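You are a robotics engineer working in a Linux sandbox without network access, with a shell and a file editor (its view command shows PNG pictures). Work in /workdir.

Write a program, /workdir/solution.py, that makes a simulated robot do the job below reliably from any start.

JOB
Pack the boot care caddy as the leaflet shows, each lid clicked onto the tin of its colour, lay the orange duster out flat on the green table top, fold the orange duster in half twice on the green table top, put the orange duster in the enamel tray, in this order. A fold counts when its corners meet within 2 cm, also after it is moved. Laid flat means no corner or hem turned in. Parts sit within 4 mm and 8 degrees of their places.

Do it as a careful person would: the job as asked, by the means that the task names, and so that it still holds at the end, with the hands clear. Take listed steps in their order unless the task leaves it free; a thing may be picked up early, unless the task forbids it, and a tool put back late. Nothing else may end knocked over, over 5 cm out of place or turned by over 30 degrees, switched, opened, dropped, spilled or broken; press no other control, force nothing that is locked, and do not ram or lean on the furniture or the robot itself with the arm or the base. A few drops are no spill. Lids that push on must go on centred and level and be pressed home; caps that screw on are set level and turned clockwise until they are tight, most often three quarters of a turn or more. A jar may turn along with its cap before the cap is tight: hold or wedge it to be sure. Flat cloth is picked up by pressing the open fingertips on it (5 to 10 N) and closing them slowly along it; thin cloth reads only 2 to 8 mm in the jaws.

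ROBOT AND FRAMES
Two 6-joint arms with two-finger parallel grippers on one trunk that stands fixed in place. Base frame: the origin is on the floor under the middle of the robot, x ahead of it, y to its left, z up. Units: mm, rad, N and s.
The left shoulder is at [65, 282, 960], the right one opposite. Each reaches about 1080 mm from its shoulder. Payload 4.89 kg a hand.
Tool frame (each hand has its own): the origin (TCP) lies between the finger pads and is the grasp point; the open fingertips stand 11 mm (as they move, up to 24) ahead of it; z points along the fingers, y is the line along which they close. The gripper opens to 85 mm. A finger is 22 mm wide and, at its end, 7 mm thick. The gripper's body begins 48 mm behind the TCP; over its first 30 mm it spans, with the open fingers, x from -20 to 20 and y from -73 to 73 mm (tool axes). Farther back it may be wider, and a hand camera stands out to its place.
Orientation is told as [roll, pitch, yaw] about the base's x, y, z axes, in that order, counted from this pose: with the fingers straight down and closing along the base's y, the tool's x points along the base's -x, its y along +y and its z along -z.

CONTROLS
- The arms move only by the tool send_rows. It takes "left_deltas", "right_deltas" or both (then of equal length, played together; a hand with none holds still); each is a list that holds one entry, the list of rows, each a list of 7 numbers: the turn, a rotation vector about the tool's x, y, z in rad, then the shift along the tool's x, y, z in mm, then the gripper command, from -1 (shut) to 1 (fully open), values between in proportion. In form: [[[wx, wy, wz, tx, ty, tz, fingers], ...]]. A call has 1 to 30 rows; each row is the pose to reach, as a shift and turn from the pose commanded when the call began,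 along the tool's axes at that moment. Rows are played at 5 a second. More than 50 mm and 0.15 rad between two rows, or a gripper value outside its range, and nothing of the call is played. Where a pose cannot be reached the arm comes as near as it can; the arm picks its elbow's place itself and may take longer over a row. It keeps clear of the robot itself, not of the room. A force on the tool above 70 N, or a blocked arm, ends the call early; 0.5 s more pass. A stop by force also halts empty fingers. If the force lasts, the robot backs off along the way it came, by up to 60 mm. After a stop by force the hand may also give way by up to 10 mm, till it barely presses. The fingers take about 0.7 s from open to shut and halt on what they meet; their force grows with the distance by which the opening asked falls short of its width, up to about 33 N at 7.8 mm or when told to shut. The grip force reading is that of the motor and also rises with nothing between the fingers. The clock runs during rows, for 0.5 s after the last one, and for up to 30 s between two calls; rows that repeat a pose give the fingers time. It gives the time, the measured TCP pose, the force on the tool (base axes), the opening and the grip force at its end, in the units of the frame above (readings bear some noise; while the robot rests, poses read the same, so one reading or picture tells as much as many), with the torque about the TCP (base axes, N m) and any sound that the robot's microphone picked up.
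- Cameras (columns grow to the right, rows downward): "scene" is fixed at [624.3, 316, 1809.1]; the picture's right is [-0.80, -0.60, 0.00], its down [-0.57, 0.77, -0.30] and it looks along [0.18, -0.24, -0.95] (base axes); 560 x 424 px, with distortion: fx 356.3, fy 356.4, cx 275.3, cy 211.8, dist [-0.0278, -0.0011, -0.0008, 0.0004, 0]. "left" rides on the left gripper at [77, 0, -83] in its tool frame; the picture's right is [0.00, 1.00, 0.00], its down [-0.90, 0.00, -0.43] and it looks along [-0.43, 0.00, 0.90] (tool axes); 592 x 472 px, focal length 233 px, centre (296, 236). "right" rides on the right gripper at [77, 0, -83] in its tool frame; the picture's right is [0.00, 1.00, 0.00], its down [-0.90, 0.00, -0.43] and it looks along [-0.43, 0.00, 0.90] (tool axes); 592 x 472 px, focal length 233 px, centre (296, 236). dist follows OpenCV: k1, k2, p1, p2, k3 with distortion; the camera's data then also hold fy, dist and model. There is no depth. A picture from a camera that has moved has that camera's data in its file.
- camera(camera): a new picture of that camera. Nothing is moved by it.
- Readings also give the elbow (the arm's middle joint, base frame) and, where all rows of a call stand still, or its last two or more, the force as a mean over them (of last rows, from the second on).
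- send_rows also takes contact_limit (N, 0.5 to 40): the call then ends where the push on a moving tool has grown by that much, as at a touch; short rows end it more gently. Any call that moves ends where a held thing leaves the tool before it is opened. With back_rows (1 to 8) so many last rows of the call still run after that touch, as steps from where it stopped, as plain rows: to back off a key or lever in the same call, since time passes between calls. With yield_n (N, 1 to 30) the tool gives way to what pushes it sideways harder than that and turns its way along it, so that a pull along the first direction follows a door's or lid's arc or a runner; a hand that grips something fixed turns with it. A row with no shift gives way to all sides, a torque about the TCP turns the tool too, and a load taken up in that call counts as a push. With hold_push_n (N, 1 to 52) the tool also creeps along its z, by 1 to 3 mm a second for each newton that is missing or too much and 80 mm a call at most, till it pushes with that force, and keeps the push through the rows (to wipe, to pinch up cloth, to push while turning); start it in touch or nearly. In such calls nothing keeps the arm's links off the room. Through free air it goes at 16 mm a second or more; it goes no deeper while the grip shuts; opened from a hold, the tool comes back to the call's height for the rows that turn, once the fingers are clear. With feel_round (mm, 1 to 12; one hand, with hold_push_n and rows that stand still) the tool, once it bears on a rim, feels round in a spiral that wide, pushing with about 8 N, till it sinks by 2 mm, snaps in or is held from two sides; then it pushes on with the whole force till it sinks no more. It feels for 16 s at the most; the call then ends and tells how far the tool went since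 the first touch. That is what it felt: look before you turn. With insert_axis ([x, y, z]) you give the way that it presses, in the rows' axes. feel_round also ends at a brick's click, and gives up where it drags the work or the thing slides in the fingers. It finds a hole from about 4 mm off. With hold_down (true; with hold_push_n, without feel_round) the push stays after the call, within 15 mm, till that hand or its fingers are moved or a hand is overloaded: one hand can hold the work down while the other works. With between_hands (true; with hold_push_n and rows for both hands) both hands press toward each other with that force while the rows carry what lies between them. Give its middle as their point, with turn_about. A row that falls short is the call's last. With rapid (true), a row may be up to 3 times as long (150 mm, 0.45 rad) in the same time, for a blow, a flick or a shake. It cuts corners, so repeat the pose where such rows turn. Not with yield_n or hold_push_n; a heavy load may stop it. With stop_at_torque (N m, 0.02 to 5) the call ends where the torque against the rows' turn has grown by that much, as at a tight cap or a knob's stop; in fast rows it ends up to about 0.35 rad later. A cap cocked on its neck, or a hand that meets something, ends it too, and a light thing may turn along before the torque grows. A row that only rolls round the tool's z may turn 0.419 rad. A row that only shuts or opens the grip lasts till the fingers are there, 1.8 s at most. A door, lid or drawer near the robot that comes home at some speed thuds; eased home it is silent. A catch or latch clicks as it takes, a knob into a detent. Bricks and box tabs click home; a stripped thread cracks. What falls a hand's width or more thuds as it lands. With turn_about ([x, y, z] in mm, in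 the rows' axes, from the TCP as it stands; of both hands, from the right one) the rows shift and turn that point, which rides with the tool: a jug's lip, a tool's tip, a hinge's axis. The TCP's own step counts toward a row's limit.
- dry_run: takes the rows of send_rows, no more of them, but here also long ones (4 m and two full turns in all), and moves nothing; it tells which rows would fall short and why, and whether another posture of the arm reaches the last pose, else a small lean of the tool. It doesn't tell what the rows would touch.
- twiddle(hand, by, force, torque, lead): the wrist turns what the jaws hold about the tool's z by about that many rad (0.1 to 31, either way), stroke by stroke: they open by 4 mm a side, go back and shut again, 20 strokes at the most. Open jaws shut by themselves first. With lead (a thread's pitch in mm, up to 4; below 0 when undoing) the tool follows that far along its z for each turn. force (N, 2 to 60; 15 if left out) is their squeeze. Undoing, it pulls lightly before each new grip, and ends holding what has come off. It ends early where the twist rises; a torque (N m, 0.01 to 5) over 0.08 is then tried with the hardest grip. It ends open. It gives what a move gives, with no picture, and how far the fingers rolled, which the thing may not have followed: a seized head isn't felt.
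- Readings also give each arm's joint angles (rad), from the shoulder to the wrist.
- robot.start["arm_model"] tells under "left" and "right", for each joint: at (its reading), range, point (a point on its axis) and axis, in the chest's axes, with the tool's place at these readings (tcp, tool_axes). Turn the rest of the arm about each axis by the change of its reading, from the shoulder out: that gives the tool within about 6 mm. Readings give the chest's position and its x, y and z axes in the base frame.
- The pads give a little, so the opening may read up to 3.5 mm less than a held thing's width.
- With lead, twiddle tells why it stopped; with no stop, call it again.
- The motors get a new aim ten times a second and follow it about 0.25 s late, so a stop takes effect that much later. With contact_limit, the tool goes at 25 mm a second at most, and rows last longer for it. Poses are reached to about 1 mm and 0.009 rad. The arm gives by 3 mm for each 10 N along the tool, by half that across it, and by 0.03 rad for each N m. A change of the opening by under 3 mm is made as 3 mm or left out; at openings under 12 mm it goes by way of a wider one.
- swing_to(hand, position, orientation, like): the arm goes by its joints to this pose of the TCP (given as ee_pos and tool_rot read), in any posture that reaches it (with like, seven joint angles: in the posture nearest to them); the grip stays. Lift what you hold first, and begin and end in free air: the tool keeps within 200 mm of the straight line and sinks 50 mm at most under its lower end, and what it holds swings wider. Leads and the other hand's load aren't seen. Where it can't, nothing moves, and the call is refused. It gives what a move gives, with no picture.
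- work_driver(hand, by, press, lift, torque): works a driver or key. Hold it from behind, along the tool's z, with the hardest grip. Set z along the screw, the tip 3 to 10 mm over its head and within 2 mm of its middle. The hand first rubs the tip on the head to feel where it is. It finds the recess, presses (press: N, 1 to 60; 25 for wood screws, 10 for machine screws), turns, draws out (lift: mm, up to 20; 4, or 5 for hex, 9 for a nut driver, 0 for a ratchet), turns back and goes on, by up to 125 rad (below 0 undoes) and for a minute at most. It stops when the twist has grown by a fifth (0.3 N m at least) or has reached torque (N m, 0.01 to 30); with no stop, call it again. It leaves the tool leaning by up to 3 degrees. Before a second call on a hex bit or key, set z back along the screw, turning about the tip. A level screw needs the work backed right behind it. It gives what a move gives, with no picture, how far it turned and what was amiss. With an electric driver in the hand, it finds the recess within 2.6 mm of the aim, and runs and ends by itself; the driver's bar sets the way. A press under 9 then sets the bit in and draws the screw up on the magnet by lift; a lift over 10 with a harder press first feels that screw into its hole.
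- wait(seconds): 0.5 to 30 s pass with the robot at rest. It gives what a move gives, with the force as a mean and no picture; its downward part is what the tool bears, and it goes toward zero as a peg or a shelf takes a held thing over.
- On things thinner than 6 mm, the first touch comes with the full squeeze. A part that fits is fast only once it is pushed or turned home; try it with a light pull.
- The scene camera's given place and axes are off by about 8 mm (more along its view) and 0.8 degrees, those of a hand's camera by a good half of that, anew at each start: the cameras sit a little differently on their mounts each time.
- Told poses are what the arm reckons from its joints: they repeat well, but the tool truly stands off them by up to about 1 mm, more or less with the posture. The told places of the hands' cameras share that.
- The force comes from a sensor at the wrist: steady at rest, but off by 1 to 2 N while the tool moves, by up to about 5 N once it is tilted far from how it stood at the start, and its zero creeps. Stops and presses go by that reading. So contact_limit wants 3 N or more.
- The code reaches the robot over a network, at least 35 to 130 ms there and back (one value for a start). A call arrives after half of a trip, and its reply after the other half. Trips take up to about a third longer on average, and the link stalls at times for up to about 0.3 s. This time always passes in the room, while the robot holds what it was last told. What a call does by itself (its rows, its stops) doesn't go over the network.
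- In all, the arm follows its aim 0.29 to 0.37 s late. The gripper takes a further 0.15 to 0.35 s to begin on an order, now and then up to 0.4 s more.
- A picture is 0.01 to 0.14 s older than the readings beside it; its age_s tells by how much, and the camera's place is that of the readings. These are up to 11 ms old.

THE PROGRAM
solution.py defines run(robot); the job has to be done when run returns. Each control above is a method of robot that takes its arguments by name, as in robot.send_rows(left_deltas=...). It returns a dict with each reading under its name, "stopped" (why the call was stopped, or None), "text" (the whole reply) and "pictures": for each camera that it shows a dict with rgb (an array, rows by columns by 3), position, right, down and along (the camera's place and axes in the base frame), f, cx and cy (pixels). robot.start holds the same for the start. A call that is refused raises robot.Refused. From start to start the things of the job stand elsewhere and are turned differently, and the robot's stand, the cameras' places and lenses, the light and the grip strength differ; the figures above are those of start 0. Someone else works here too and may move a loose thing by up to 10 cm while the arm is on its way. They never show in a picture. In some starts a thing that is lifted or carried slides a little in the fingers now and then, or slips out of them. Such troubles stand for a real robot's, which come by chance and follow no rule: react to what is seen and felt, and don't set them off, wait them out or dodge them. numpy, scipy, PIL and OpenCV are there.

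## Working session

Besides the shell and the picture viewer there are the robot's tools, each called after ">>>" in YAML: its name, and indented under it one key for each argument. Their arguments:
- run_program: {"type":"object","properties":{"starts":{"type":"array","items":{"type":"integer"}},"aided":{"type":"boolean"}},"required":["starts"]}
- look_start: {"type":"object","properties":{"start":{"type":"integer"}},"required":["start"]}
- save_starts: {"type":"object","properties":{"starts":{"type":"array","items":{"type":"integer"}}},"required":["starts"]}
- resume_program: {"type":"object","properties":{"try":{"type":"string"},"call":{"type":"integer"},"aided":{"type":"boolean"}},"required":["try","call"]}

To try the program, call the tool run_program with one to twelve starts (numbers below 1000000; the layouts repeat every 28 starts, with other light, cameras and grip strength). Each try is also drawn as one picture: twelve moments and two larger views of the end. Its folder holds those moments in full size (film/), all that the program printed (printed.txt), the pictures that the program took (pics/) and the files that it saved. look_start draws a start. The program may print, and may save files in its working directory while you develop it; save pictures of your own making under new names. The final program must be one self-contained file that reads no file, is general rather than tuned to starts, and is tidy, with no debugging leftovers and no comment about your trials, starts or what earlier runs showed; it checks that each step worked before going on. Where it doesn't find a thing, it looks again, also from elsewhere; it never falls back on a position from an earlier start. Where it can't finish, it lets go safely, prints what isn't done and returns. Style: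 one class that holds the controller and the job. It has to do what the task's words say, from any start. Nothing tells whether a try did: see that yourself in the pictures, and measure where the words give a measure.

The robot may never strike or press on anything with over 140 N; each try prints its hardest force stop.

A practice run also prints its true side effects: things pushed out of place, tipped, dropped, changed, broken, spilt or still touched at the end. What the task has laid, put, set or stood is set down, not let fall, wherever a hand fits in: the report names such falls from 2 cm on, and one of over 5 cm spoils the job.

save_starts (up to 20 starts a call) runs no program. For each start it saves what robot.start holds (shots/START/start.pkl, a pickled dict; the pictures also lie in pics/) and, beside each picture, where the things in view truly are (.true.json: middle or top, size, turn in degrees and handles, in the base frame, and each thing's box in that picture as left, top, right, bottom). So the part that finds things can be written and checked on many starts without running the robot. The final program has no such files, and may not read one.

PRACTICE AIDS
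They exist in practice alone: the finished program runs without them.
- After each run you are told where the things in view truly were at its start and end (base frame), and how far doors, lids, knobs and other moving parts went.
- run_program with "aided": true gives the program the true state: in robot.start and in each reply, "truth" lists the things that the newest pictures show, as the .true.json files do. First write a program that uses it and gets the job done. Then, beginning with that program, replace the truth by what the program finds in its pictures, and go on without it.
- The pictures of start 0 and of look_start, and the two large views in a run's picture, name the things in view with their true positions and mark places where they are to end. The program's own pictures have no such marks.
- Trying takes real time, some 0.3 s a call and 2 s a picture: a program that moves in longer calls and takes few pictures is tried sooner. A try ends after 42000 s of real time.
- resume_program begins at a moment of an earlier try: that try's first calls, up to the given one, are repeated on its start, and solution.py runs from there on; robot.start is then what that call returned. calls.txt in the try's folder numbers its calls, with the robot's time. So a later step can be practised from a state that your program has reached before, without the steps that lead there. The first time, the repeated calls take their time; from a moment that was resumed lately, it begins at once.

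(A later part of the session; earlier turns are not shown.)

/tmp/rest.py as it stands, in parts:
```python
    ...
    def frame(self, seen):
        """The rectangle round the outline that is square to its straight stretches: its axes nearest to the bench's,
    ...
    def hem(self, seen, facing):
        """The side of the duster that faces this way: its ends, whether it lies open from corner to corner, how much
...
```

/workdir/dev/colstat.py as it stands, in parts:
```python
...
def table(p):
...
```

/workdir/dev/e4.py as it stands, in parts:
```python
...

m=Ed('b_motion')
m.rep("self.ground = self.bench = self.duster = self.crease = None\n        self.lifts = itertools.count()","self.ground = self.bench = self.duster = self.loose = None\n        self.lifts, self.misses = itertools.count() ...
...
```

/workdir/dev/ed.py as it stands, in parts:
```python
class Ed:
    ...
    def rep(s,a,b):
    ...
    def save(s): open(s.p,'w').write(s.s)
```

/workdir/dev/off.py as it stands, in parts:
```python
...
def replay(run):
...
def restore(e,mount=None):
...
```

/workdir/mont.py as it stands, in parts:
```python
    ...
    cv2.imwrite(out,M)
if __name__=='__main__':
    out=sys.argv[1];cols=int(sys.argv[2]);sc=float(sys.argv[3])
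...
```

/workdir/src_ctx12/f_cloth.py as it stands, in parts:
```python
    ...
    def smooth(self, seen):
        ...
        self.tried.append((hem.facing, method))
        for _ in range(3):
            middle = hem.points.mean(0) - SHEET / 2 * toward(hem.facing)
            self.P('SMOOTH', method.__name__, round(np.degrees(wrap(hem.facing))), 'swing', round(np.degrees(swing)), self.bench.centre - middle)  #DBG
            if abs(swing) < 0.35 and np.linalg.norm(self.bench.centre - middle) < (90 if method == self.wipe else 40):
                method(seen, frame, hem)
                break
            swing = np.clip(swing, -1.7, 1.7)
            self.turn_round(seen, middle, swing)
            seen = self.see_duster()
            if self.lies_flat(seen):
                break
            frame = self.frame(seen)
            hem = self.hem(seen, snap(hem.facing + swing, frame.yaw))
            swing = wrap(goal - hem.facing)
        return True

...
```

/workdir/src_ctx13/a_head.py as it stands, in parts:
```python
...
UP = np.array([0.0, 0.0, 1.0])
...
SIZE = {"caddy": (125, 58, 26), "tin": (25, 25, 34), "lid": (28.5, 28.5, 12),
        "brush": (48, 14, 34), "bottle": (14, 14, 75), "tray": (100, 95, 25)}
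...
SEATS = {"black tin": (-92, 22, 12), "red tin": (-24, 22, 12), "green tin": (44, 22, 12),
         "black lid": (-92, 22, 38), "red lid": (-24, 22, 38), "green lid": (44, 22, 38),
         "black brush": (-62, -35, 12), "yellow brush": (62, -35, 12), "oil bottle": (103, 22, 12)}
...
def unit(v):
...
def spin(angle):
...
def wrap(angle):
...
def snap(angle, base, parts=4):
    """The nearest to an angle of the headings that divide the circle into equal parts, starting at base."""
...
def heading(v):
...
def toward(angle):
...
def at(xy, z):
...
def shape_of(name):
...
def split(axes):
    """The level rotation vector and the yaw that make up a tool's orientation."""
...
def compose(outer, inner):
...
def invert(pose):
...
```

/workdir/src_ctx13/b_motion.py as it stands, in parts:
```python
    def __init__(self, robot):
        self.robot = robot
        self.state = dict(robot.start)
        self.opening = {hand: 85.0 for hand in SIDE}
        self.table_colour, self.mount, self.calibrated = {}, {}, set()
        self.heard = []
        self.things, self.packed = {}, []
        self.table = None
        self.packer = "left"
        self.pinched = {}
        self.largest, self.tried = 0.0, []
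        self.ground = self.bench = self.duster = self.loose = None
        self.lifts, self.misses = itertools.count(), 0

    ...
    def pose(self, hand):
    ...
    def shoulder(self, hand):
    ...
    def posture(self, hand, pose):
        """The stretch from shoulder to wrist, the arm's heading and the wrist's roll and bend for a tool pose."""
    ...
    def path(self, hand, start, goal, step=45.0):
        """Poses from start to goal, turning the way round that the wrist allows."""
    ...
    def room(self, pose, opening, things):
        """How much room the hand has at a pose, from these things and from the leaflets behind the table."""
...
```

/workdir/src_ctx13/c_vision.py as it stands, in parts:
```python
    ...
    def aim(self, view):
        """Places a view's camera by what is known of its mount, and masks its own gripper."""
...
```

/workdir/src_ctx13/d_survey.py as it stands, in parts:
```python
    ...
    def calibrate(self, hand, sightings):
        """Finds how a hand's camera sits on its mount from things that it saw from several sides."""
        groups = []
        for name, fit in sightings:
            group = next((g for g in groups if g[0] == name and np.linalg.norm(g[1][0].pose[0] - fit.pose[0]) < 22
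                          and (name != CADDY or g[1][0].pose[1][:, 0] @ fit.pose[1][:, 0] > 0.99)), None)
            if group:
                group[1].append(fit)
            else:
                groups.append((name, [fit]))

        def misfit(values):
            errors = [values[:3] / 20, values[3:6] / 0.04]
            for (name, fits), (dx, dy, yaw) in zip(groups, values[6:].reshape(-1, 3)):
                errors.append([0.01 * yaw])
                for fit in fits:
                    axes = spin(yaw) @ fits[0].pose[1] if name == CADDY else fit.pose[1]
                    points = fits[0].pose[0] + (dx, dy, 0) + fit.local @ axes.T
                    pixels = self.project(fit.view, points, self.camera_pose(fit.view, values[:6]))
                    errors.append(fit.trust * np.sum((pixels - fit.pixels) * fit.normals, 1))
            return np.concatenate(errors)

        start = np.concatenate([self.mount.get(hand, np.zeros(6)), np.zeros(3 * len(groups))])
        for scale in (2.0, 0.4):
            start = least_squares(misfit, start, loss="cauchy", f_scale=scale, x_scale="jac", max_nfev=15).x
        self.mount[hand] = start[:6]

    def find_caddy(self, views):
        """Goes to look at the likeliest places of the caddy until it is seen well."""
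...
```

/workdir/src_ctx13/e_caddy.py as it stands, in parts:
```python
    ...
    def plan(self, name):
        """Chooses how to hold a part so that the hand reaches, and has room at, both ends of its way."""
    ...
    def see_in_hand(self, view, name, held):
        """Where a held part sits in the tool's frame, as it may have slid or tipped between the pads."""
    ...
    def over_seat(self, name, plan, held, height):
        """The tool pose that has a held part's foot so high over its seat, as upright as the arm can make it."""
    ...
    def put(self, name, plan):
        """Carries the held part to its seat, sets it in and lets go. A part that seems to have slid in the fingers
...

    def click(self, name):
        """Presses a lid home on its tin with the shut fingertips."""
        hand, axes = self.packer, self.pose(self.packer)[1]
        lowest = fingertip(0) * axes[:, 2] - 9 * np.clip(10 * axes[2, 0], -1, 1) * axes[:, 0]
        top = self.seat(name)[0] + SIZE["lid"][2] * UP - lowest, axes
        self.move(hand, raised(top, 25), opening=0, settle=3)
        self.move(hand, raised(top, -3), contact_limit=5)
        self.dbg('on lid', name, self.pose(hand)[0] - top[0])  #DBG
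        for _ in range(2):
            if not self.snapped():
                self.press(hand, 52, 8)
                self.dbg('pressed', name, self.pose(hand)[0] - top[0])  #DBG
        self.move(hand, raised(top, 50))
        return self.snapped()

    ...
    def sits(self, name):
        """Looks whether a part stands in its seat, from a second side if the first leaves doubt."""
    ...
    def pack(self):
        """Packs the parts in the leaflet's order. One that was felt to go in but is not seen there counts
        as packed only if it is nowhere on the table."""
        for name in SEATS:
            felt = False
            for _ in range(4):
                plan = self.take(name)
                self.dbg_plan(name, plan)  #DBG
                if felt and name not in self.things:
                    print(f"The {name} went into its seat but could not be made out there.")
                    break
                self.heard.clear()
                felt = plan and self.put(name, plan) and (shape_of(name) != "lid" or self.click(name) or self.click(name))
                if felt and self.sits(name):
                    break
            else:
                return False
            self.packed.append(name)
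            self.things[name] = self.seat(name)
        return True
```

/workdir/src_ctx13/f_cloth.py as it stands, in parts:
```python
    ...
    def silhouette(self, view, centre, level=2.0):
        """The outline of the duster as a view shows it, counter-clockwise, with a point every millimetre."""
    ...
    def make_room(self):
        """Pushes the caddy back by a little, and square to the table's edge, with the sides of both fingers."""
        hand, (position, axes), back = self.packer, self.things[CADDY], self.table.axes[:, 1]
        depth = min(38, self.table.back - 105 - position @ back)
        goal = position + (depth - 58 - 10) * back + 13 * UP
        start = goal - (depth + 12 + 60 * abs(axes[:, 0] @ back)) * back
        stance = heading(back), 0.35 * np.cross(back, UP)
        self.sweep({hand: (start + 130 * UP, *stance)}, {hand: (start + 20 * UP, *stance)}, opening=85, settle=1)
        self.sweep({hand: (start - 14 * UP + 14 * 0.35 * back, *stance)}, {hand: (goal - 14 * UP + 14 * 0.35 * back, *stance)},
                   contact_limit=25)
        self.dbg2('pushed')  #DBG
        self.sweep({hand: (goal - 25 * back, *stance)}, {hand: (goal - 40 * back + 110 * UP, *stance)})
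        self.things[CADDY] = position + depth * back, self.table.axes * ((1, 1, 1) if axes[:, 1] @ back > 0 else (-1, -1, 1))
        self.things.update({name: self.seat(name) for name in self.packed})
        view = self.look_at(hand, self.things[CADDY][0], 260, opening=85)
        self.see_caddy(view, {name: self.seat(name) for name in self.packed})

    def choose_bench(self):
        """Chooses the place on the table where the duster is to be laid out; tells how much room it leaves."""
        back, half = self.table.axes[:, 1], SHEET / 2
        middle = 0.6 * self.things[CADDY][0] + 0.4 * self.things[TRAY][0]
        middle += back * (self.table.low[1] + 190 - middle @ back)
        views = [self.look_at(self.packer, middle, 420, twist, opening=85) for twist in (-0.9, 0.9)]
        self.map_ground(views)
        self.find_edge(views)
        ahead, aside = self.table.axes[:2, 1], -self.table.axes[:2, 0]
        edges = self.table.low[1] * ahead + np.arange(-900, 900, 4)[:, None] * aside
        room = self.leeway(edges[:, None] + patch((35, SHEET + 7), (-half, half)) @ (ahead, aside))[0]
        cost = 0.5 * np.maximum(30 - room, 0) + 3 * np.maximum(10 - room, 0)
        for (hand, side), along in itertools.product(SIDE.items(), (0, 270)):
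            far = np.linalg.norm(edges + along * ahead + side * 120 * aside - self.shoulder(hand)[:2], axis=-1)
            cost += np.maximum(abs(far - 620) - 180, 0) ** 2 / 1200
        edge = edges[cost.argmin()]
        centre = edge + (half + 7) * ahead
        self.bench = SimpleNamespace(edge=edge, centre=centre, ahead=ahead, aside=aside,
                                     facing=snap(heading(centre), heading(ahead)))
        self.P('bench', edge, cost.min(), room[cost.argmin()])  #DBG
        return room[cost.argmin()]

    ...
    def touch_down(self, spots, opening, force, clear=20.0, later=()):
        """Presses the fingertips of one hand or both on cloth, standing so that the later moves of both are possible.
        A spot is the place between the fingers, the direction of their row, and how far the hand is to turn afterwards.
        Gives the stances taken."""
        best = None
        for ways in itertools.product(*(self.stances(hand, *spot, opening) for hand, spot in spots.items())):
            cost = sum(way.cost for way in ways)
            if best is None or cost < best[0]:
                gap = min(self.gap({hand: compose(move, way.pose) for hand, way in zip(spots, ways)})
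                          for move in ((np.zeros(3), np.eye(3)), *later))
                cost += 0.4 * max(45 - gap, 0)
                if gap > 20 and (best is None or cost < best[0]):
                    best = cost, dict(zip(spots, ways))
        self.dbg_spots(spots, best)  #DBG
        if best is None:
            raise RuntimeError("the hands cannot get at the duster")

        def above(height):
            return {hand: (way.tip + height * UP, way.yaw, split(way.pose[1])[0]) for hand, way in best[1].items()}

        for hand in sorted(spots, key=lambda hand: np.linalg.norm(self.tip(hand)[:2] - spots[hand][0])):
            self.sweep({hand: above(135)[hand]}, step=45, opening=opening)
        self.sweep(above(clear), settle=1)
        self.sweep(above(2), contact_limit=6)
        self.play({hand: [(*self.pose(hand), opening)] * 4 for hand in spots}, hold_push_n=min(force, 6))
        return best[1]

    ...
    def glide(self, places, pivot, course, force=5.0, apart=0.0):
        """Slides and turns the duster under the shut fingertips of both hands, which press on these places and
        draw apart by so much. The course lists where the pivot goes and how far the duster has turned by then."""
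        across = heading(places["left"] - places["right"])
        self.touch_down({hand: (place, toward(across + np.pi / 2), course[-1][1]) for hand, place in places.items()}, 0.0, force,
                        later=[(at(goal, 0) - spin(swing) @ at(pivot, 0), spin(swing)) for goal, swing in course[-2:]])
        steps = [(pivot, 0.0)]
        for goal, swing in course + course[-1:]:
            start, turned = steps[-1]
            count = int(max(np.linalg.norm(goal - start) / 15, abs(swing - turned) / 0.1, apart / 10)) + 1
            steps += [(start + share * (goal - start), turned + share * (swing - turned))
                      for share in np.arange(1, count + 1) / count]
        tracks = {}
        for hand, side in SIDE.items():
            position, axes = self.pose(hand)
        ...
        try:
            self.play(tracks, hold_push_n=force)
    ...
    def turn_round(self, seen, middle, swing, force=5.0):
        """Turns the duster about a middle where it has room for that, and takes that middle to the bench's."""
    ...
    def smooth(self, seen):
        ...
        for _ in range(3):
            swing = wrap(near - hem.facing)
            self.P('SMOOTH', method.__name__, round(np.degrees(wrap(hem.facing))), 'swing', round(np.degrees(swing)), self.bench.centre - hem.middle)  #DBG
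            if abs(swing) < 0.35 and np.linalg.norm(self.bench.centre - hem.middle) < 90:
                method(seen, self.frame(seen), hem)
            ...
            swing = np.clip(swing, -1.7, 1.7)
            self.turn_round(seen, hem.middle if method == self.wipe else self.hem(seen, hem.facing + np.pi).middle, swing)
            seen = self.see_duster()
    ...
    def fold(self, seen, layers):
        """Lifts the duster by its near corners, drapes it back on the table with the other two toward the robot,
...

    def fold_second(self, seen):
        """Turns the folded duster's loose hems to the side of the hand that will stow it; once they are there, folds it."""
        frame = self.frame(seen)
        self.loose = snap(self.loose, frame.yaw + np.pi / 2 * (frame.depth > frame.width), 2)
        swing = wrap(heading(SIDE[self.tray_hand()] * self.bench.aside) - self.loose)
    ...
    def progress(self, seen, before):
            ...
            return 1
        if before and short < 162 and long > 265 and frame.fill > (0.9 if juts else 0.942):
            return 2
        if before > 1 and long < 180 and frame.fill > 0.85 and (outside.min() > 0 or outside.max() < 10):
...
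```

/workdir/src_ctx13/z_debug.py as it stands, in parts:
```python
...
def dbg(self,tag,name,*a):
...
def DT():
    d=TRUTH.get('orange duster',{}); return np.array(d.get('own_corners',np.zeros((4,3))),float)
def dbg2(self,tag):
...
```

View /workdir/v/a.png

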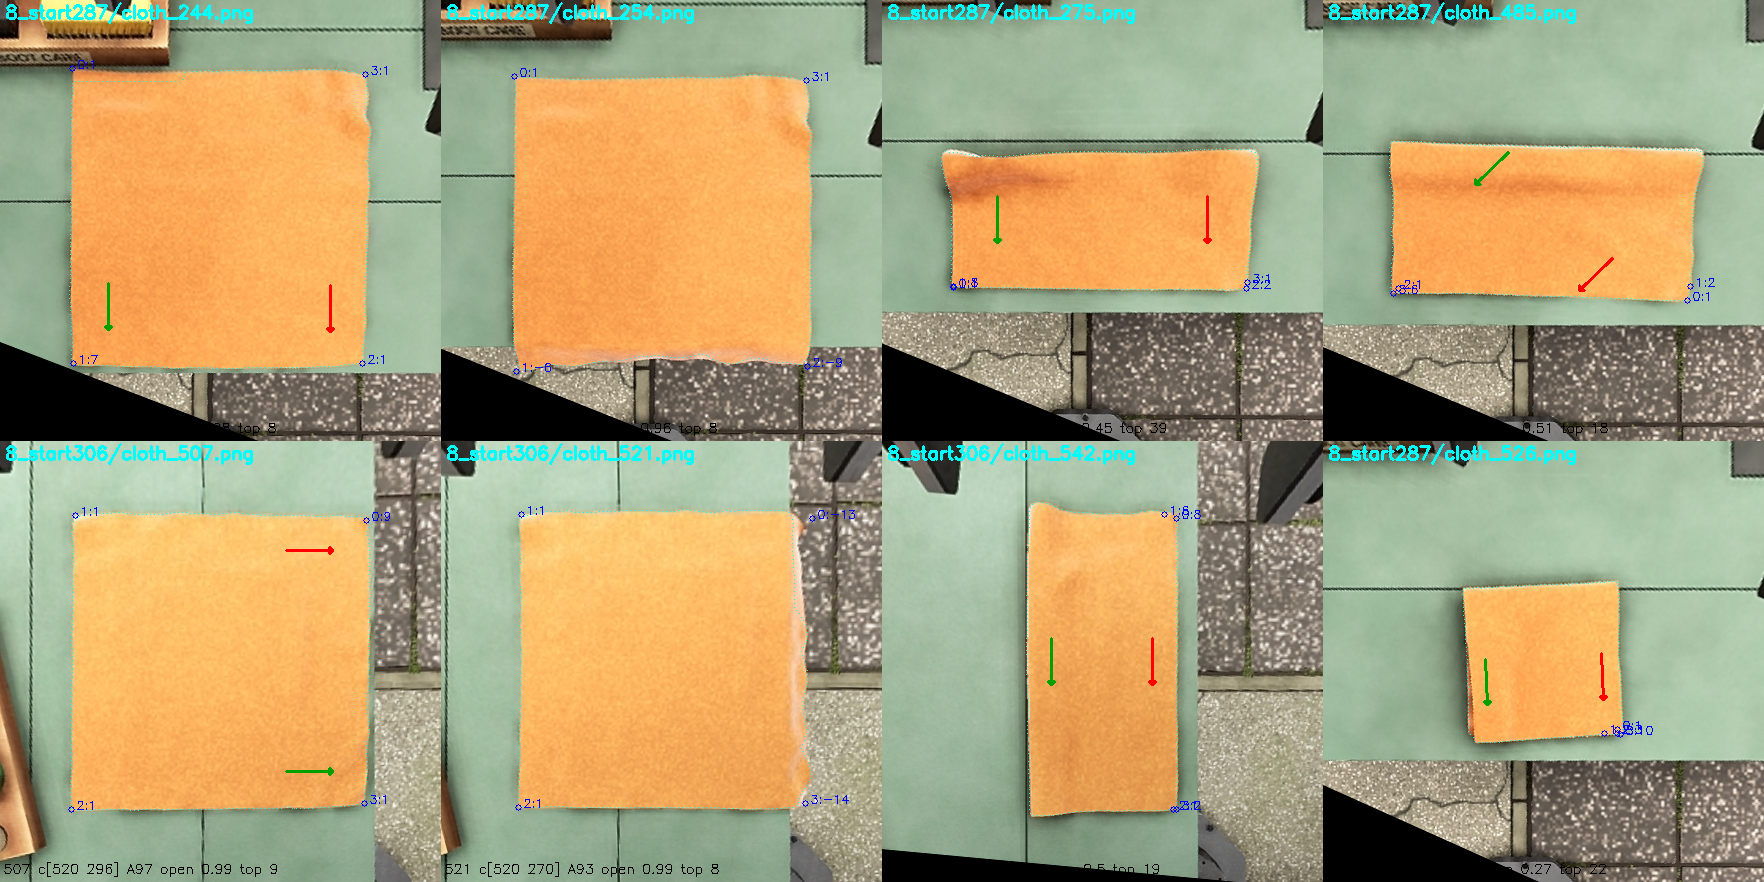

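```bash
cd /workdir && for d in $(ls runs | cut -d_ -f1 | uniq); do f=$(ls -d runs/${d}_* | head -1); echo -n "$d:$(grep -c 'calibrated.add' $f/solution.py)/$(ls -d runs/${d}_* | wc -l) "; done; echo; cat dev/slips.py | head -30; cat dev/ed.py; grep -h "inhand" runs/078_*/dbg.txt | sed 's/ t=[0-9]* r=[0-9]*//' | head -9 | cut -c1-200
```

```text
003:0/1 004:0/1 006:0/2 007:0/6 008:1/12 009:1/1 010:1/1 011:1/1 012:1/12 013:1/4 014:1/1 015:1/1 016:1/1 017:1/1 018:1/1 019:1/1 020:1/1 021:1/1 022:1/1 023:1/1 024:1/1 025:1/1 026:1/1 027:1/1 028:1/1 029:1/1 030:1/1 031:1/1 032:1/1 033:1/1 034:1/1 035:1/1 036:1/1 037:1/1 038:1/1 039:1/1 040:1/1 041:1/1 042:1/1 043:1/1 044:1/12 045:1/1 046:1/1 047:1/1 048:1/1 049:1/1 050:0/1 051:0/1 052:0/1 053:0/1 054:0/1 055:0/1 056:0/1 057:0/1 058:0/12 059:0/1 060:0/1 061:0/1 062:0/1 063:0/1 064:0/1 065:0/1 066:0/1 067:0/1 068:0/12 069:0/1 070:0/1 071:0/12 072:0/1 073:0/1 074:0/1 075:0/1 076:0/1 077:0/1 078:0/12 
import re,glob,pickle,numpy as np,sys
n=0; seenS=set()
for d in sorted(x for a in sys.argv[1:] for x in glob.glob(f'/workdir/runs/{a}*/dbg.txt')):
    L=open(d).read().split('\n'); name=None; log=None
    if any('TOOK black tin' in l for l in L): seenS.add(d.split('start')[1])
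    for i,l in enumerate(L):
        m=re.search(r'TOOK (\w+ \w+) pitch',l)
        if m: name=m[1]; t0=l.split()[0]
        if 'ROUND' in l or 'CLOTH' in l: break
        if 'left the tool' in l and name:
            c=int(re.findall(r'\d+',l)[0])
            try: log=log or pickle.load(open(d.replace('dbg.txt','log.pkl'),'rb'))
            except Exception: continue
            b=[e['truth'][name] for e in log if e['call']<=c and name in e['truth']][-1:]
            a=[e['truth'] for e in log if name in e['truth'] and e['truth'][name]['call']>c][:1]
            if not a: print(d.split('/')[-2],c,name,'no truth'); continue
            t=a[0][name]; cad=a[0]['wooden caddy']; y=np.radians(cad['yaw']); R=np.array([[np.cos(y),-np.sin(y)],[np.sin(y),np.cos(y)]])
            print(d.split('/')[-2],t0,c,re.search(r'row \d+',l)[0],name,'moved',(np.array(t['centre'])-b[0]['centre']).round(),'tilt',t['tilt'],'in caddy',((np.array(t['centre'])-cad['centre'])[:2]@R).round())
print(len(seenS)); print(t)
class Ed:
    def __init__(s,name): s.p=f'/workdir/src/{name}.py'; s.s=open(s.p).read()
    def swap(s,name,new):
        """replace method `name` (up to the next method / decorator / section)"""
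        import re
        i=s.s.index('\n    def '+name+'(')+1
        m=re.compile(r'\n(    def |    @|    # -----)').search(s.s,i+10)
        k=m.start()+1 if m else len(s.s)
        s.s=s.s[:i]+(new.strip('\n')+'\n\n' if new.strip() else '')+s.s[k:]; return s
    def rep(s,a,b):
        assert a in s.s,a
        s.s=s.s.replace(a,b); return s
    def save(s): open(s.p,'w').write(s.s)
 16  inhand black tin e 0.55 s 0.96 d [ 1.1 -0.3 -0.1] 0.0 | e 0.09 s 1.00 d [-0.3 -0.4  0.5] -1.5 | exp err [0.1 0.3 0.7] yaw 0.0 tilt 0.3/1 @16
 30  inhand red tin e 0.62 s 0.87 d [ 0.6 -0.1 -0.1] 0.0 | e 0.20 s 1.00 d [-1.4 -0.   1. ] -1.9 | exp err [-0.8 -0.4  0.9] yaw 0.0 tilt 0.4/0 @30
 44  inhand green tin e 0.61 s 0.73 d [ 1.1  0.  -0.1] 0.0 | e 0.42 s 0.87 d [ 0.2  0.  -0.1] -1.1 | exp err [-0.7  0.2 -0.2] yaw 0.0 tilt 0.3/1 @44
 58  inhand black lid e 0.51 s 0.96 d [-0.5 -0.   0. ] 0.0 | e 0.13 s 1.00 d [-0.5 -0.   0.5] 1.3 | exp err [-0.7 -0.5 -0.1] yaw 0.0 tilt 0.4/1 @58
 76  inhand red lid e 0.11 s 1.00 d [-0.3  0.   0. ] 0.0 | e 0.10 s 1.00 d [-0.6  0.   0.4] -0.2 | exp err [-1.  -0.1  0.6] yaw 0.0 tilt 0.2/0 @76
 94  inhand green lid e 0.25 s 1.00 d [-0.1  0.1  0. ] 0.0 | e 0.12 s 1.00 d [-0.4  0.1  0.5] 0.3 | exp err [-0.1 -0.8  1. ] yaw 0.0 tilt 0.3/0 @94
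112  inhand black brush e 0.47 s 1.00 d [ 0.7 -0.2 -0. ] 0.0 | e 0.12 s 1.00 d [-2.9  0.3  3.3] -0.6 | exp err [-0.4 -1.7  0.6] yaw 0.2 tilt 0.2/1 @112
126  inhand yellow brush e 0.41 s 0.97 d [0. 0. 0.] 0.0 | e 0.17 s 1.00 d [ 0.7 -0.  -0.8] 1.2 | exp err [ 0.  -0.7 -0.4] yaw 0.0 tilt 0.0/0 @126
140  inhand oil bottle e 0.62 s 0.74 d [-0.6 -0.3  0.1] 0.0 | e 0.53 s 0.84 d [-0.3 -0.3 -1.3] -0.9 | exp err [-0.5  0.5 -0.7] yaw 0.0 tilt 0.1/0 @140
```

```bash
cd /workdir && cat > dev/t50.py <<'E'
import re,sys
from off import *
from multiprocessing import Pool
def one(d):
    out=[]; run=d.split('/')[-2]
    try: R=replay(run)
    except Exception as e: return out
    for l in open(d):
        m=re.match(r' *(\d+) .*inhand (\w+ \w+) .*exp err \[([^]]*)\]',l)
        if not m or int(m[1]) not in R: continue
        e=R[int(m[1])]; name=m[2]; t=e['truth'][name]
        if t['call']!=e['call']: continue
        err=np.array(m[3].split(),float); h=SIZE[shape_of(name)][2]
        tool=e['hands']['left'][:2]; y=unit(tool[1][:,1]*(1,1,0)); A=np.array([np.cross(y,UP),y,UP]).T
        exp=(np.array(t['centre'])+err-UP*h/2,A); held=compose(invert(tool),exp); r=[]
        for cal in (set(),{'left'}):
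            j,v=restore(e); j.calibrated=cal; j.aim(v)
            f=j.see_in_hand(v,name,held); p=compose(tool,f or held)
            r.append((p[0]+p[1][:,2]*h/2-t['centre'])@A)
        out.append((name,run,e['call'],err@A,r[0],r[1],t['tilt']))
    return out
if __name__=='__main__':
    D=sorted(x for a in sys.argv[1:] for x in glob.glob(f'/workdir/runs/{a}*/dbg.txt'))
    A=sum(Pool(8).map(one,D),[])
    for n in SEATS:
        B=[a for a in A if a[0]==n]
        print(n,len(B),*[f"| x rms {np.sqrt(np.mean([a[k][0]**2 for a in B])):.2f} max {max(abs(a[k][0]) for a in B):.1f} >2: {sum(abs(a[k][0])>2 for a in B)} y rms {np.sqrt(np.mean([a[k][1]**2 for a in B])):.2f}" for k in (3,4,5)])
    for a in A:
        if max(abs(a[4][0]),abs(a[5][0]))>3: print(*a)
E
cd dev && nproc && time python3 t50.py 058 068 071 078
```

```text
2
black tin 36 | x rms 0.75 max 2.0 >2: 1 y rms 0.45 | x rms 1.23 max 3.8 >2: 4 y rms 0.49 | x rms 1.07 max 3.4 >2: 3 y rms 0.49
red tin 35 | x rms 0.54 max 1.0 >2: 0 y rms 0.54 | x rms 1.18 max 2.6 >2: 3 y rms 0.57 | x rms 1.22 max 2.2 >2: 2 y rms 0.58
green tin 33 | x rms 0.74 max 1.2 >2: 0 y rms 0.52 | x rms 1.31 max 3.4 >2: 3 y rms 0.63 | x rms 1.43 max 3.0 >2: 4 y rms 0.63
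black lid 33 | x rms 0.55 max 1.4 >2: 0 y rms 0.52 | x rms 0.46 max 1.1 >2: 0 y rms 0.59 | x rms 0.47 max 1.1 >2: 0 y rms 0.58
red lid 33 | x rms 0.69 max 1.5 >2: 0 y rms 0.45 | x rms 0.53 max 1.2 >2: 0 y rms 0.61 | x rms 0.53 max 1.2 >2: 0 y rms 0.61
green lid 33 | x rms 0.65 max 1.3 >2: 0 y rms 0.50 | x rms 0.47 max 1.1 >2: 0 y rms 0.55 | x rms 0.48 max 1.1 >2: 0 y rms 0.55
black brush 32 | x rms 1.70 max 5.8 >2: 5 y rms 0.44 | x rms 1.97 max 5.8 >2: 9 y rms 0.75 | x rms 2.54 max 10.1 >2: 12 y rms 0.73
yellow brush 32 | x rms 1.02 max 2.3 >2: 2 y rms 0.36 | x rms 3.82 max 18.0 >2: 8 y rms 0.47 | x rms 1.70 max 5.9 >2: 5 y rms 0.73
oil bottle 30 | x rms 0.61 max 1.6 >2: 0 y rms 0.50 | x rms 1.04 max 3.7 >2: 3 y rms 0.61 | x rms 0.73 max 3.1 >2: 1 y rms 0.66
black brush 068_start225 125 [1.03 0.99 0.1 ] [1.65 0.22 0.1 ] [ 3.22  0.92 -3.28] 0
black brush 068_start226 112 [ 0.7  -0.13  0.6 ] [ 4.51  0.01 -1.43] [ 3.98 -0.   -1.06] 0
yellow brush 068_start240 126 [-0.73 -0.68 -0.3 ] [ 3.86 -0.79  2.54] [-1.7  -0.76  0.49] 1
black brush 068_start243 112 [ 0.22  0.06 -0.6 ] [-1.95 -0.17 -0.6 ] [-10.13   0.33   0.72] 0
yellow brush 068_start247 130 [ 0.69 -0.41  0.5 ] [-8.56 -0.51  4.13] [ 0.07 -0.43  0.93] 0
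oil bottle 068_start251 141 [-1.61 -0.39 -0.5 ] [ 2.09 -0.65 -2.25] [ 3.11 -0.54 -3.1 ] 0
black tin 071_start258 16 [ 0.84 -0.53  0.  ] [-3.79 -0.65  2.  ] [-3.41 -0.59  1.74] 1
green tin 071_start262 44 [-0.79 -0.23 -0.2 ] [-3.02 -0.51  1.26] [-2.99 -0.57  1.26] 0
black brush 071_start264 112 [-5.79 -0.33  0.7 ] [-5.79 -0.33  0.7 ] [-2.69  0.57  1.95] 7
oil bottle 071_start269 141 [-0.79  0.82  0.  ] [ 3.68  1.02 -3.07] [0.04 0.67 0.  ] 0
yellow brush 071_start270 135 [-0.71  0.1   0.1 ] [18.03  0.1  -8.31] [ 1.49  0.43 -1.53] 2
yellow brush 071_start278 136 [-0.65  0.28  0.5 ] [2.19 0.98 1.98] [ 5.86 -0.55 -3.73] 1
green tin 078_start289 45 [-0.51 -0.    0.  ] [-3.35  0.33  1.57] [-1.98  0.18  0.59] 1
real	0m15.010s
user	0m27.106s
sys	0m1.513s
```

```bash
cd /workdir && cat > dev/t51.py <<'E'
import re,sys
from off import *
from multiprocessing import Pool
def one(d):
    out=[]; run=d.split('/')[-2]
    try: R=replay(run)
    except Exception as e: return out
    for l in open(d):
        m=re.match(r' *(\d+) .*ROUND done (\d)',l)
        if not m or int(m[1]) not in R: continue
        e=R[int(m[1])]; t=e['truth'].get('orange duster')
        if not t: continue
        c=np.array(t['own_corners']); D=np.sort(np.linalg.norm(c[:,None]-c,axis=-1)[np.triu_indices(4,1)])
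        kind=1 if D[1]<60 and D[2]>240 else 2 if D[5]<70 and t['top_z']<775 else 0
        if not kind: continue
        j,v=restore(e); j.bench=e['extra']['bench']; s=j.silhouette(v,np.array(t['centre']))
        if not s: continue
        f=j.frame(s); short,long=sorted((f.depth,f.width))
        if kind==1:
            lo=snap(heading(c.mean(0)[:2]-s.centre),f.yaw+np.pi/2*(f.depth>f.width),2); h=j.hem(s,lo)
            out.append((kind,round(D[1]),f'{run}:{m[1]} d{m[2]} top {t["top_z"]-740:.0f} short {short:.0f} long {long:.0f} fill {f.fill:.3f} loose {h.length:.0f} {h.open} area {s.area/900:.1f}'))
        else:
            tips,p=j.tips(s,f.yaw); dg=np.linalg.norm(tips[:2]-tips[2:],axis=1)
            out.append((kind,round(D[5]),f'{run}:{m[1]} d{m[2]} top {t["top_z"]-740:.0f} short {short:.0f} long {long:.0f} fill {f.fill:.3f} area {s.area/900:.1f} diag {dg.round()}'))
    return out
if __name__=='__main__':
    D=sorted(x for a in sys.argv[1:] for x in glob.glob(f'/workdir/runs/{a}*/dbg.txt'))
    for a in sorted(sum(Pool(2).map(one,D),[])): print(*a)
E
cd dev && python3 t51.py 05 06 07 | sed 's/_start/_/' > /tmp/f.txt; wc -l /tmp/f.txt; awk '($1==1&&$2>=9)||($1==2&&$2>=14)' /tmp/f.txt; awk '$1==1&&$2<9{print $14}' /tmp/f.txt | sort -n | tr '\n' ' '; echo; awk '$1==2&&$2<14{print $10}' /tmp/f.txt | sort -n | tr '\n' ' '
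```

```text
107 /tmp/f.txt
1 9 061_205:11 d0 top 15 short 155 long 301 fill 0.955 loose 299 True area 49.5
1 9 066_205:16 d2 top 16 short 155 long 302 fill 0.955 loose 299 True area 49.5
1 9 068_229:397 d2 top 10 short 149 long 305 fill 0.967 loose 299 True area 48.9
1 9 071_255:337 d2 top 11 short 152 long 306 fill 0.960 loose 296 True area 49.6
1 9 071_264:332 d2 top 14 short 153 long 311 fill 0.951 loose 290 True area 50.2
1 9 071_264:342 d2 top 14 short 151 long 308 fill 0.962 loose 294 True area 49.9
1 10 068_229:387 d2 top 10 short 150 long 307 fill 0.961 loose 294 True area 49.2
1 10 071_255:327 d2 top 12 short 152 long 307 fill 0.960 loose 296 True area 49.7
1 12 068_247:337 d2 top 14 short 151 long 304 fill 0.961 loose 293 True area 49.1
1 13 068_247:327 d2 top 14 short 152 long 307 fill 0.952 loose 291 True area 49.3
1 13 078_306:542 d0 top 19 short 152 long 314 fill 0.937 loose 293 True area 49.8
1 13 078_306:580 d0 top 20 short 155 long 301 fill 0.935 loose 294 True area 48.6
1 14 071_260:270 d2 top 15 short 152 long 310 fill 0.958 loose 289 True area 50.1
1 14 071_266:496 d2 top 20 short 153 long 314 fill 0.949 loose 292 True area 50.8
1 14 071_266:506 d2 top 17 short 154 long 306 fill 0.963 loose 294 True area 50.3
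1 14 078_287:485 d2 top 18 short 153 long 313 fill 0.948 loose 294 True area 50.6
1 14 078_287:495 d2 top 19 short 151 long 308 fill 0.954 loose 294 True area 49.4
1 15 061_205:21 d0 top 15 short 152 long 266 fill 0.876 loose 203 False area 39.4
1 15 071_260:280 d2 top 15 short 150 long 309 fill 0.960 loose 290 True area 49.3
1 15 071_265:476 d0 top 15 short 154 long 314 fill 0.944 loose 293 True area 50.7
1 18 060_205:9 d0 top 16 short 153 long 299 fill 0.952 loose 290 True area 48.4
1 20 063_205:11 d0 top 13 short 153 long 299 fill 0.929 loose 290 True area 47.3
1 21 064_205:11 d0 top 13 short 153 long 299 fill 0.922 loose 291 True area 46.9
1 24 068_225:313 d2 top 25 short 159 long 311 fill 0.929 loose 287 True area 51.0
1 25 068_225:323 d2 top 24 short 157 long 309 fill 0.939 loose 290 True area 50.5
1 26 068_235:415 d2 top 16 short 160 long 310 fill 0.935 loose 287 True area 51.5
1 26 068_235:425 d2 top 15 short 158 long 303 fill 0.943 loose 290 True area 50.3
2 14 071_260:317 d3 top 20 short 151 long 155 fill 0.966 area 25.1 diag [206. 203.]
2 15 066_205:80 d4 top 22 short 145 long 173 fill 0.764 area 21.3 diag [187. 195.]
2 15 068_247:370 d3 top 23 short 157 long 159 fill 0.933 area 25.9 diag [215. 206.]
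2 15 078_280:379 d4 top 18 short 154 long 160 fill 0.941 area 25.8 diag [212. 207.]
2 16 071_260:356 d4 top 21 short 158 long 163 fill 0.936 area 26.8 diag [213. 208.]
2 16 071_266:621 d3 top 17 short 150 long 161 fill 0.884 area 23.7 diag [194. 206.]
2 16 076_262:37 d4 top 20 short 138 long 163 fill 0.814 area 20.2 diag [183. 189.]
2 17 071_266:553 d3 top 19 short 155 long 163 fill 0.939 area 26.3 diag [209. 212.]
2 17 078_287:561 d4 top 29 short 156 long 166 fill 0.956 area 27.5 diag [214. 218.]
2 18 078_287:526 d3 top 22 short 156 long 157 fill 0.963 area 26.2 diag [212. 213.]
2 20 071_269:432 d3 top 24 short 153 long 160 fill 0.941 area 25.6 diag [212. 207.]
2 21 071_262:364 d4 top 27 short 151 long 163 fill 0.900 area 24.7 diag [203. 202.]
2 21 071_266:587 d3 top 18 short 149 long 160 fill 0.946 area 25.1 diag [203. 207.]
2 24 064_205:61 d4 top 33 short 151 long 176 fill 0.585 area 17.3 diag [179. 193.]
2 26 071_269:470 d4 top 28 short 155 long 165 fill 0.882 area 25.0 diag [200. 207.]
2 27 068_229:466 d4 top 29 short 152 long 159 fill 0.964 area 25.8 diag [212. 209.]
2 28 059_205:27 d3 top 23 short 89 long 423 fill 0.449 area 18.7 diag [413. 414.]
2 32 068_225:356 d3 top 24 short 151 long 166 fill 0.954 area 26.5 diag [213. 213.]
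2 36 068_225:387 d3 top 13 short 136 long 165 fill 0.967 area 24.1 diag [202. 202.]
2 36 068_225:427 d3 top 13 short 136 long 165 fill 0.960 area 24.0 diag [200. 202.]
2 36 068_225:580 d3 top 13 short 140 long 165 fill 0.966 area 24.8 diag [201. 206.]
2 37 068_225:407 d3 top 13 short 137 long 165 fill 0.963 area 24.2 diag [202. 202.]
2 37 068_225:498 d3 top 13 short 139 long 165 fill 0.973 area 24.8 diag [203. 209.]
2 37 068_225:529 d3 top 13 short 129 long 166 fill 0.956 area 22.7 diag [195. 196.]
2 37 068_225:560 d3 top 13 short 140 long 165 fill 0.967 area 24.8 diag [202. 206.]
2 37 068_225:611 d3 top 13 short 128 long 166 fill 0.956 area 22.6 diag [192. 197.]
2 38 068_225:478 d3 top 13 short 140 long 164 fill 0.975 area 24.9 diag [204. 209.]
2 39 068_225:447 d3 top 13 short 136 long 166 fill 0.956 area 23.9 diag [199. 204.]
289 290 290 291 291 292 292 293 293 293 294 294 294 295 295 296 296 296 296 297 297 297 298 302 
155 155 156 156 156 156 157 157 158 158 158 158 158 158 158 158 159 159 160 160 160 160 160 160 161 161 164 164 
```

```bash
cd /workdir && python3 - <<'E'
import sys; sys.path.insert(0,'dev')
from ed import Ed
Ed('d_survey').rep("        self.mount[hand] = start[:6]\n","        self.mount[hand] = start[:6]\n        self.calibrated.add(hand)\n").save()
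Ed('b_motion').rep("""        self.ground = self.bench = self.duster = self.loose = None
        self.lifts, self.misses = itertools.count(), 0""","""        self.ground = self.bench = self.duster = None
        self.lifts, self.misses, self.loose = itertools.count(), 0, 0.0""").save()
e=Ed('f_cloth')
e.rep("depth = min(38, self.table.back - 105 - position @ back)","depth = min(40 - 16 * abs(axes[:, 0] @ back), self.table.back - 105 - position @ back)")
e.rep("""        edge = edges[cost.argmin()]
""","""        edge, room = edges[cost.argmin()], room[cost.argmin()]
""").rep("centre = edge + (half + 7) * ahead","centre = edge + (half + np.clip(room + 4, 1, 7)) * ahead").rep("return room[cost.argmin()]","return room")
e.rep("""            swing = wrap(near - hem.facing)
""","""            swing = wrap(near - hem.facing)
            middle = hem.middle if method == self.wipe else self.hem(seen, hem.facing + np.pi).middle
""").rep("np.linalg.norm(self.bench.centre - hem.middle) < 90","np.linalg.norm(self.bench.centre - middle) < 90")
e.rep("self.turn_round(seen, hem.middle if method == self.wipe else self.hem(seen, hem.facing + np.pi).middle, swing)","self.turn_round(seen, middle, swing)")
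e.rep("""        if before and short < 162 and long > 265 and frame.fill > (0.9 if juts else 0.942):
""","""        if before and short < 158 and frame.fill > 0.9 and 275 < self.hem(seen, self.loose_side(frame)).length < 310:
""")
e.rep("self.loose = snap(self.loose, frame.yaw + np.pi / 2 * (frame.depth > frame.width), 2)","self.loose = self.loose_side(frame)")
e.rep("    def fold_second(self, seen):",'''    def loose_side(self, frame):
        """The heading in which the loose hems of the duster face after its first fold."""
        return snap(self.loose, frame.yaw + np.pi / 2 * (frame.depth > frame.width), 2)

    def fold_second(self, seen):''')
e.rep("""        self.touch_down({hand: (place, toward(across + np.pi / 2), course[-1][1]) for hand, place in places.items()}, 0.0, force,
                        later=[(at(goal, 0) - spin(swing) @ at(pivot, 0), spin(swing)) for goal, swing in course[-2:]])
""","""        moves = [(at(goal, 0) - spin(swing) @ at(pivot, 0), spin(swing)) for goal, swing in [(pivot, 0.0)] + course[-2:]]
        spots = {}
        for hand, place in places.items():
            outward = max((place + ((shift - self.shoulder(hand)) @ axes)[:2] for shift, axes in moves), key=np.linalg.norm)
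            spots[hand] = place, toward((heading(outward) if np.linalg.norm(outward) > 900 else across) + np.pi / 2), course[-1][1]
        self.touch_down(spots, 0.0, force, later=moves[1:])
""")
e.rep("""            if best is None or cost < best[0]:
                gap = min(self.gap({hand: compose(move, way.pose) for hand, way in zip(spots, ways)})
                          for move in ((np.zeros(3), np.eye(3)), *later))
                cost += 0.4 * max(45 - gap, 0)
""","""            if best is None or cost < best[0]:
                stages = [{hand: compose(move, way.pose) for hand, way in zip(spots, ways)}
                          for move in ((np.zeros(3), np.eye(3)), *later)]
                gap = min(map(self.gap, stages))
                reach = max(self.posture(*item)[0] for poses in stages for item in poses.items())
                cost += 0.4 * max(45 - gap, 0) + 2 * max(reach - 803, 0)
""")
e.save()
c=Ed('e_caddy')
c.rep('''    def click(self, name):
        """Presses a lid home on its tin with the shut fingertips."""
        hand, axes = self.packer, self.pose(self.packer)[1]
''','''    def click(self, name, plan):
        """Presses a lid home on its tin with the shut fingertips."""
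        hand, axes = self.packer, self.over_seat(name, plan, invert(plan.hold), 0)[1]
''')
c.rep("""                felt = plan and self.put(name, plan) and (shape_of(name) != "lid" or self.click(name) or self.click(name))
""","""                felt = plan and (self.put(name, plan) or self.sits(name))
                if felt and shape_of(name) == "lid":
                    felt = self.click(name, plan) or self.click(name, plan)
""")
c.save()
E
grep -n "room\[cost\|room" src/f_cloth.py | grep DBG; cat dev/t28.py | head -50; cat dev/lab2.py | head -40
```

```text
242:        self.P('bench', edge, cost.min(), room[cost.argmin()])  #DBG
from fake import *
import os
rng=np.random.default_rng(int(sys.argv[1]) if sys.argv[1:] else 0)
for run in sorted(os.listdir('/workdir/runs')):
    if not run.startswith('058_'): continue
    e=entry(run)
    if e['extra']['bench'] is None: continue
    j,f,_=rig(e); b=j.bench; a=heading(b.ahead); j.dbg_peek=lambda *a:None
    j.P=lambda *a:a[0] in('dodge',) and print('    ',*a)
    f.p={h:(at(j.shoulder(h)+(400,0,0),TABLE+290),tool_axes(0)) for h in SIDE}; j.state.update(f.read())
    s=int(run.split('start')[1])%28
    j.duster=np.array(truth(s)['orange duster']['centre'][:2])
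    def sil(v,c,level=2):
        if not j.pinched: return sheet(j.duster,160,160,rng.random()*6)
        t=j.tip(list(j.pinched)[0])[:2]; c=c[:2]+rng.normal(size=2)*35; u=unit(c-t)
        return sheet(c-100*u,141,141,heading(u)+np.pi/4+rng.normal()*.2)
    j.silhouette=sil
    trial(f'{run} {s}',j,f,lambda:(j.flatten(j.see_duster()),j.see_duster()))
    trial('      after',j,f,lambda:(j.put_down(),j.see_duster())) if j.pinched else 0
def snapshot(j,tag,hands=('right',),box=(200,380,206,386)):
    for h in hands:
        v=j.look(h); a,b,c,d=box
        im=cv2.resize(np.ascontiguousarray(np.asarray(v.lens['rgb'])[a:b,c:d,::-1]),(440,440),interpolation=cv2.INTER_CUBIC)
        cv2.imwrite(f'near_{j.robot.n:03}.png',cv2.putText(im,h+' '+tag,(3,432),0,.6,(0,255,255),1))
    d=TRUTH['orange duster']; j.P('SNAP',tag,'open',d['lies_open'],'top',d['top_z']-740,(DT()-(0,0,740)).astype(int).tolist(),'@',d['call'])
def wrapsnap(name,after=True,hands=('right',),box=(170,350,206,386)):
    f=getattr(Job,name)
    def g(s,*a,**k):
        r=f(s,*a,**k); snapshot(s,name,hands,box); return r
    setattr(Job,name,g)
HANG=False
```

```bash
cd /workdir && sed -i "s/cost.min(), room\[cost.argmin()\])  #DBG/cost.min(), room)  #DBG/" src/f_cloth.py && ./build.sh && cd dev && (python3 t27.py > /tmp/o27 2>&1; grep -c ok /tmp/o27; grep -v " ok" /tmp/o27 | cut -c1-200 | head; python3 t28.py 2>&1 | cut -c1-120 | tail -14); cat t27.py | head -40; python3 slips.py 058 068 071 078 | cut -c1-200
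```

```text
2266 solution.py
44
058_start196 0 [592.  52.] [ 726.29 -228.65  740.  ] 84.0
     ({'left': 1.2, 'right': 1.25}, 44)
     detour [0. 0.]
     ({'left': 1.25, 'right': 1.25}, 44)
     ({'right': 1.25}, 44)
     stow [45.   39.45] 0.09688152689111895
058_start197 1 [592.  -4.] [ 726.9  -347.67  740.  ] 89.0
     ({'left': 1.25, 'right': 1.25}, 44)
     detour [0. 0.]
     ({'left': 1.25, 'right': 1.25}, 44)
058_start196 0: ok time 104s gap 30 cpu 2.5 
058_start197 1: ok time 89s gap 77 cpu 2.3 
058_start201 5: ok time 103s gap 31 cpu 2.6 
058_start203 7: ok time 99s gap 36 cpu 2.7 
058_start205 9: ok time 104s gap 27 cpu 2.7 
058_start207 11: ok time 106s gap 33 cpu 2.8 
058_start212 16: ok time 109s gap 31 cpu 2.5 
058_start215 19: ok time 92s gap 45 cpu 2.6 
058_start219 23: ok time 91s gap 37 cpu 2.4 
058_start222 26: FAIL the hands cannot get at the duster ['flatten', 'take_hem', 'pinch_trailing', 'pinch', 'touch_down'
      after: ok time 11s gap 168 cpu 0.0 
058_start223 27: ok time 86s gap 47 cpu 2.3 
from fake import *
import os
for run in sorted(os.listdir('/workdir/runs')):
    if not run.startswith('058_'): continue
    e=entry(run)
    if e['extra']['bench'] is None: continue
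    j,f,_=rig(e); b=j.bench; a=heading(b.ahead); j.dbg_peek=lambda *a:None
    j.P=lambda *a:a[0] in('stow','dodge','detour') and print('    ',*a) or a[0]=='clasp' and print('    ',a[2:])
    f.p={h:(at(j.shoulder(h)+(400,0,0),TABLE+290),tool_axes(0)) for h in SIDE}; j.state.update(f.read())
    print(run,int(run.split('start')[1])%28,b.edge,j.things[TRAY][0],np.degrees(heading(j.things[TRAY][1][:,0])).round())
    def sil(v,c,level=2):
        if level>2: return sheet(b.edge+(46+75)*b.ahead,150,cur[1],a)
        return sheet(j.duster,*cur,a)
    j.silhouette=sil
    cur=(300,300); j.duster=b.centre
    trial(' fold1',j,f,lambda:j.fold_first(j.see_duster()))
    cur=(150,300); j.duster=b.edge+120*b.ahead
    trial(' turn',j,f,lambda:j.fold_second(j.see_duster()))
    cur=(300,150)
    trial(' fold2',j,f,lambda:j.fold_second(j.see_duster()))
    cur=(150,150); j.duster=b.edge+120*b.ahead
    j.width=lambda h:max(f.w[h],4.3)
    j.see_tray=lambda v:(j.park(OTHER[j.tray_hand()]),j.look_at(j.tray_hand(),j.things[TRAY][0],340))
    trial(' stow',j,f,lambda:(j.stow(j.see_duster()),j.see_duster()))
058_start215 28 29 row 5 red tin moved [ 13. -42.   0.] tilt 0 in caddy [ 331. -177.]
058_start215 154 155 row 6 oil bottle moved [34.  1.  0.] tilt 0 in caddy [ 124. -311.]
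068_start224 28 29 row 14 red tin moved [161. 326.  26.] tilt 0 in caddy [ 0. -5.]
068_start225 151 152 row 5 oil bottle moved [ 2. -5.  0.] tilt 0 in caddy [293.  75.]
068_start226 138 139 row 6 oil bottle moved [ 73. 107. -23.] tilt 90 in caddy [-57. 223.]
068_start228 138 139 row 5 oil bottle moved [ 2. 11.  0.] tilt 0 in caddy [-12. 216.]
068_start231 14 15 row 4 black tin moved [3. 6. 0.] tilt 0 in caddy [ -20. -189.]
068_start231 117 118 row 10 black brush moved [ 37. 190.  28.] tilt 55 in caddy [ 19. -26.]
078_start291 14 15 row 5 black tin moved [-6.  3.  0.] tilt 0 in caddy [ 196. -146.]
078_start291 34 37 row 2 red tin moved [ -1.  -2. -50.] tilt 0 in caddy [-23.  21.]
078_start296 42 43 row 18 green tin moved [-17. 239.  12.] tilt 0 in caddy [44. 21.]
078_start303 45 46 row 5 green tin moved [-1.  6.  0.] tilt 0 in caddy [-212. -193.]
48
{'name': 'green polish tin', 'centre': [739.0, 391.0, 757.0], 'size': [50.0, 50.0, 34.0], 'yaw': -100.0, 'tilt': 0, 'foot_top_z': [740.0, 774.0], 'call': 48}
```

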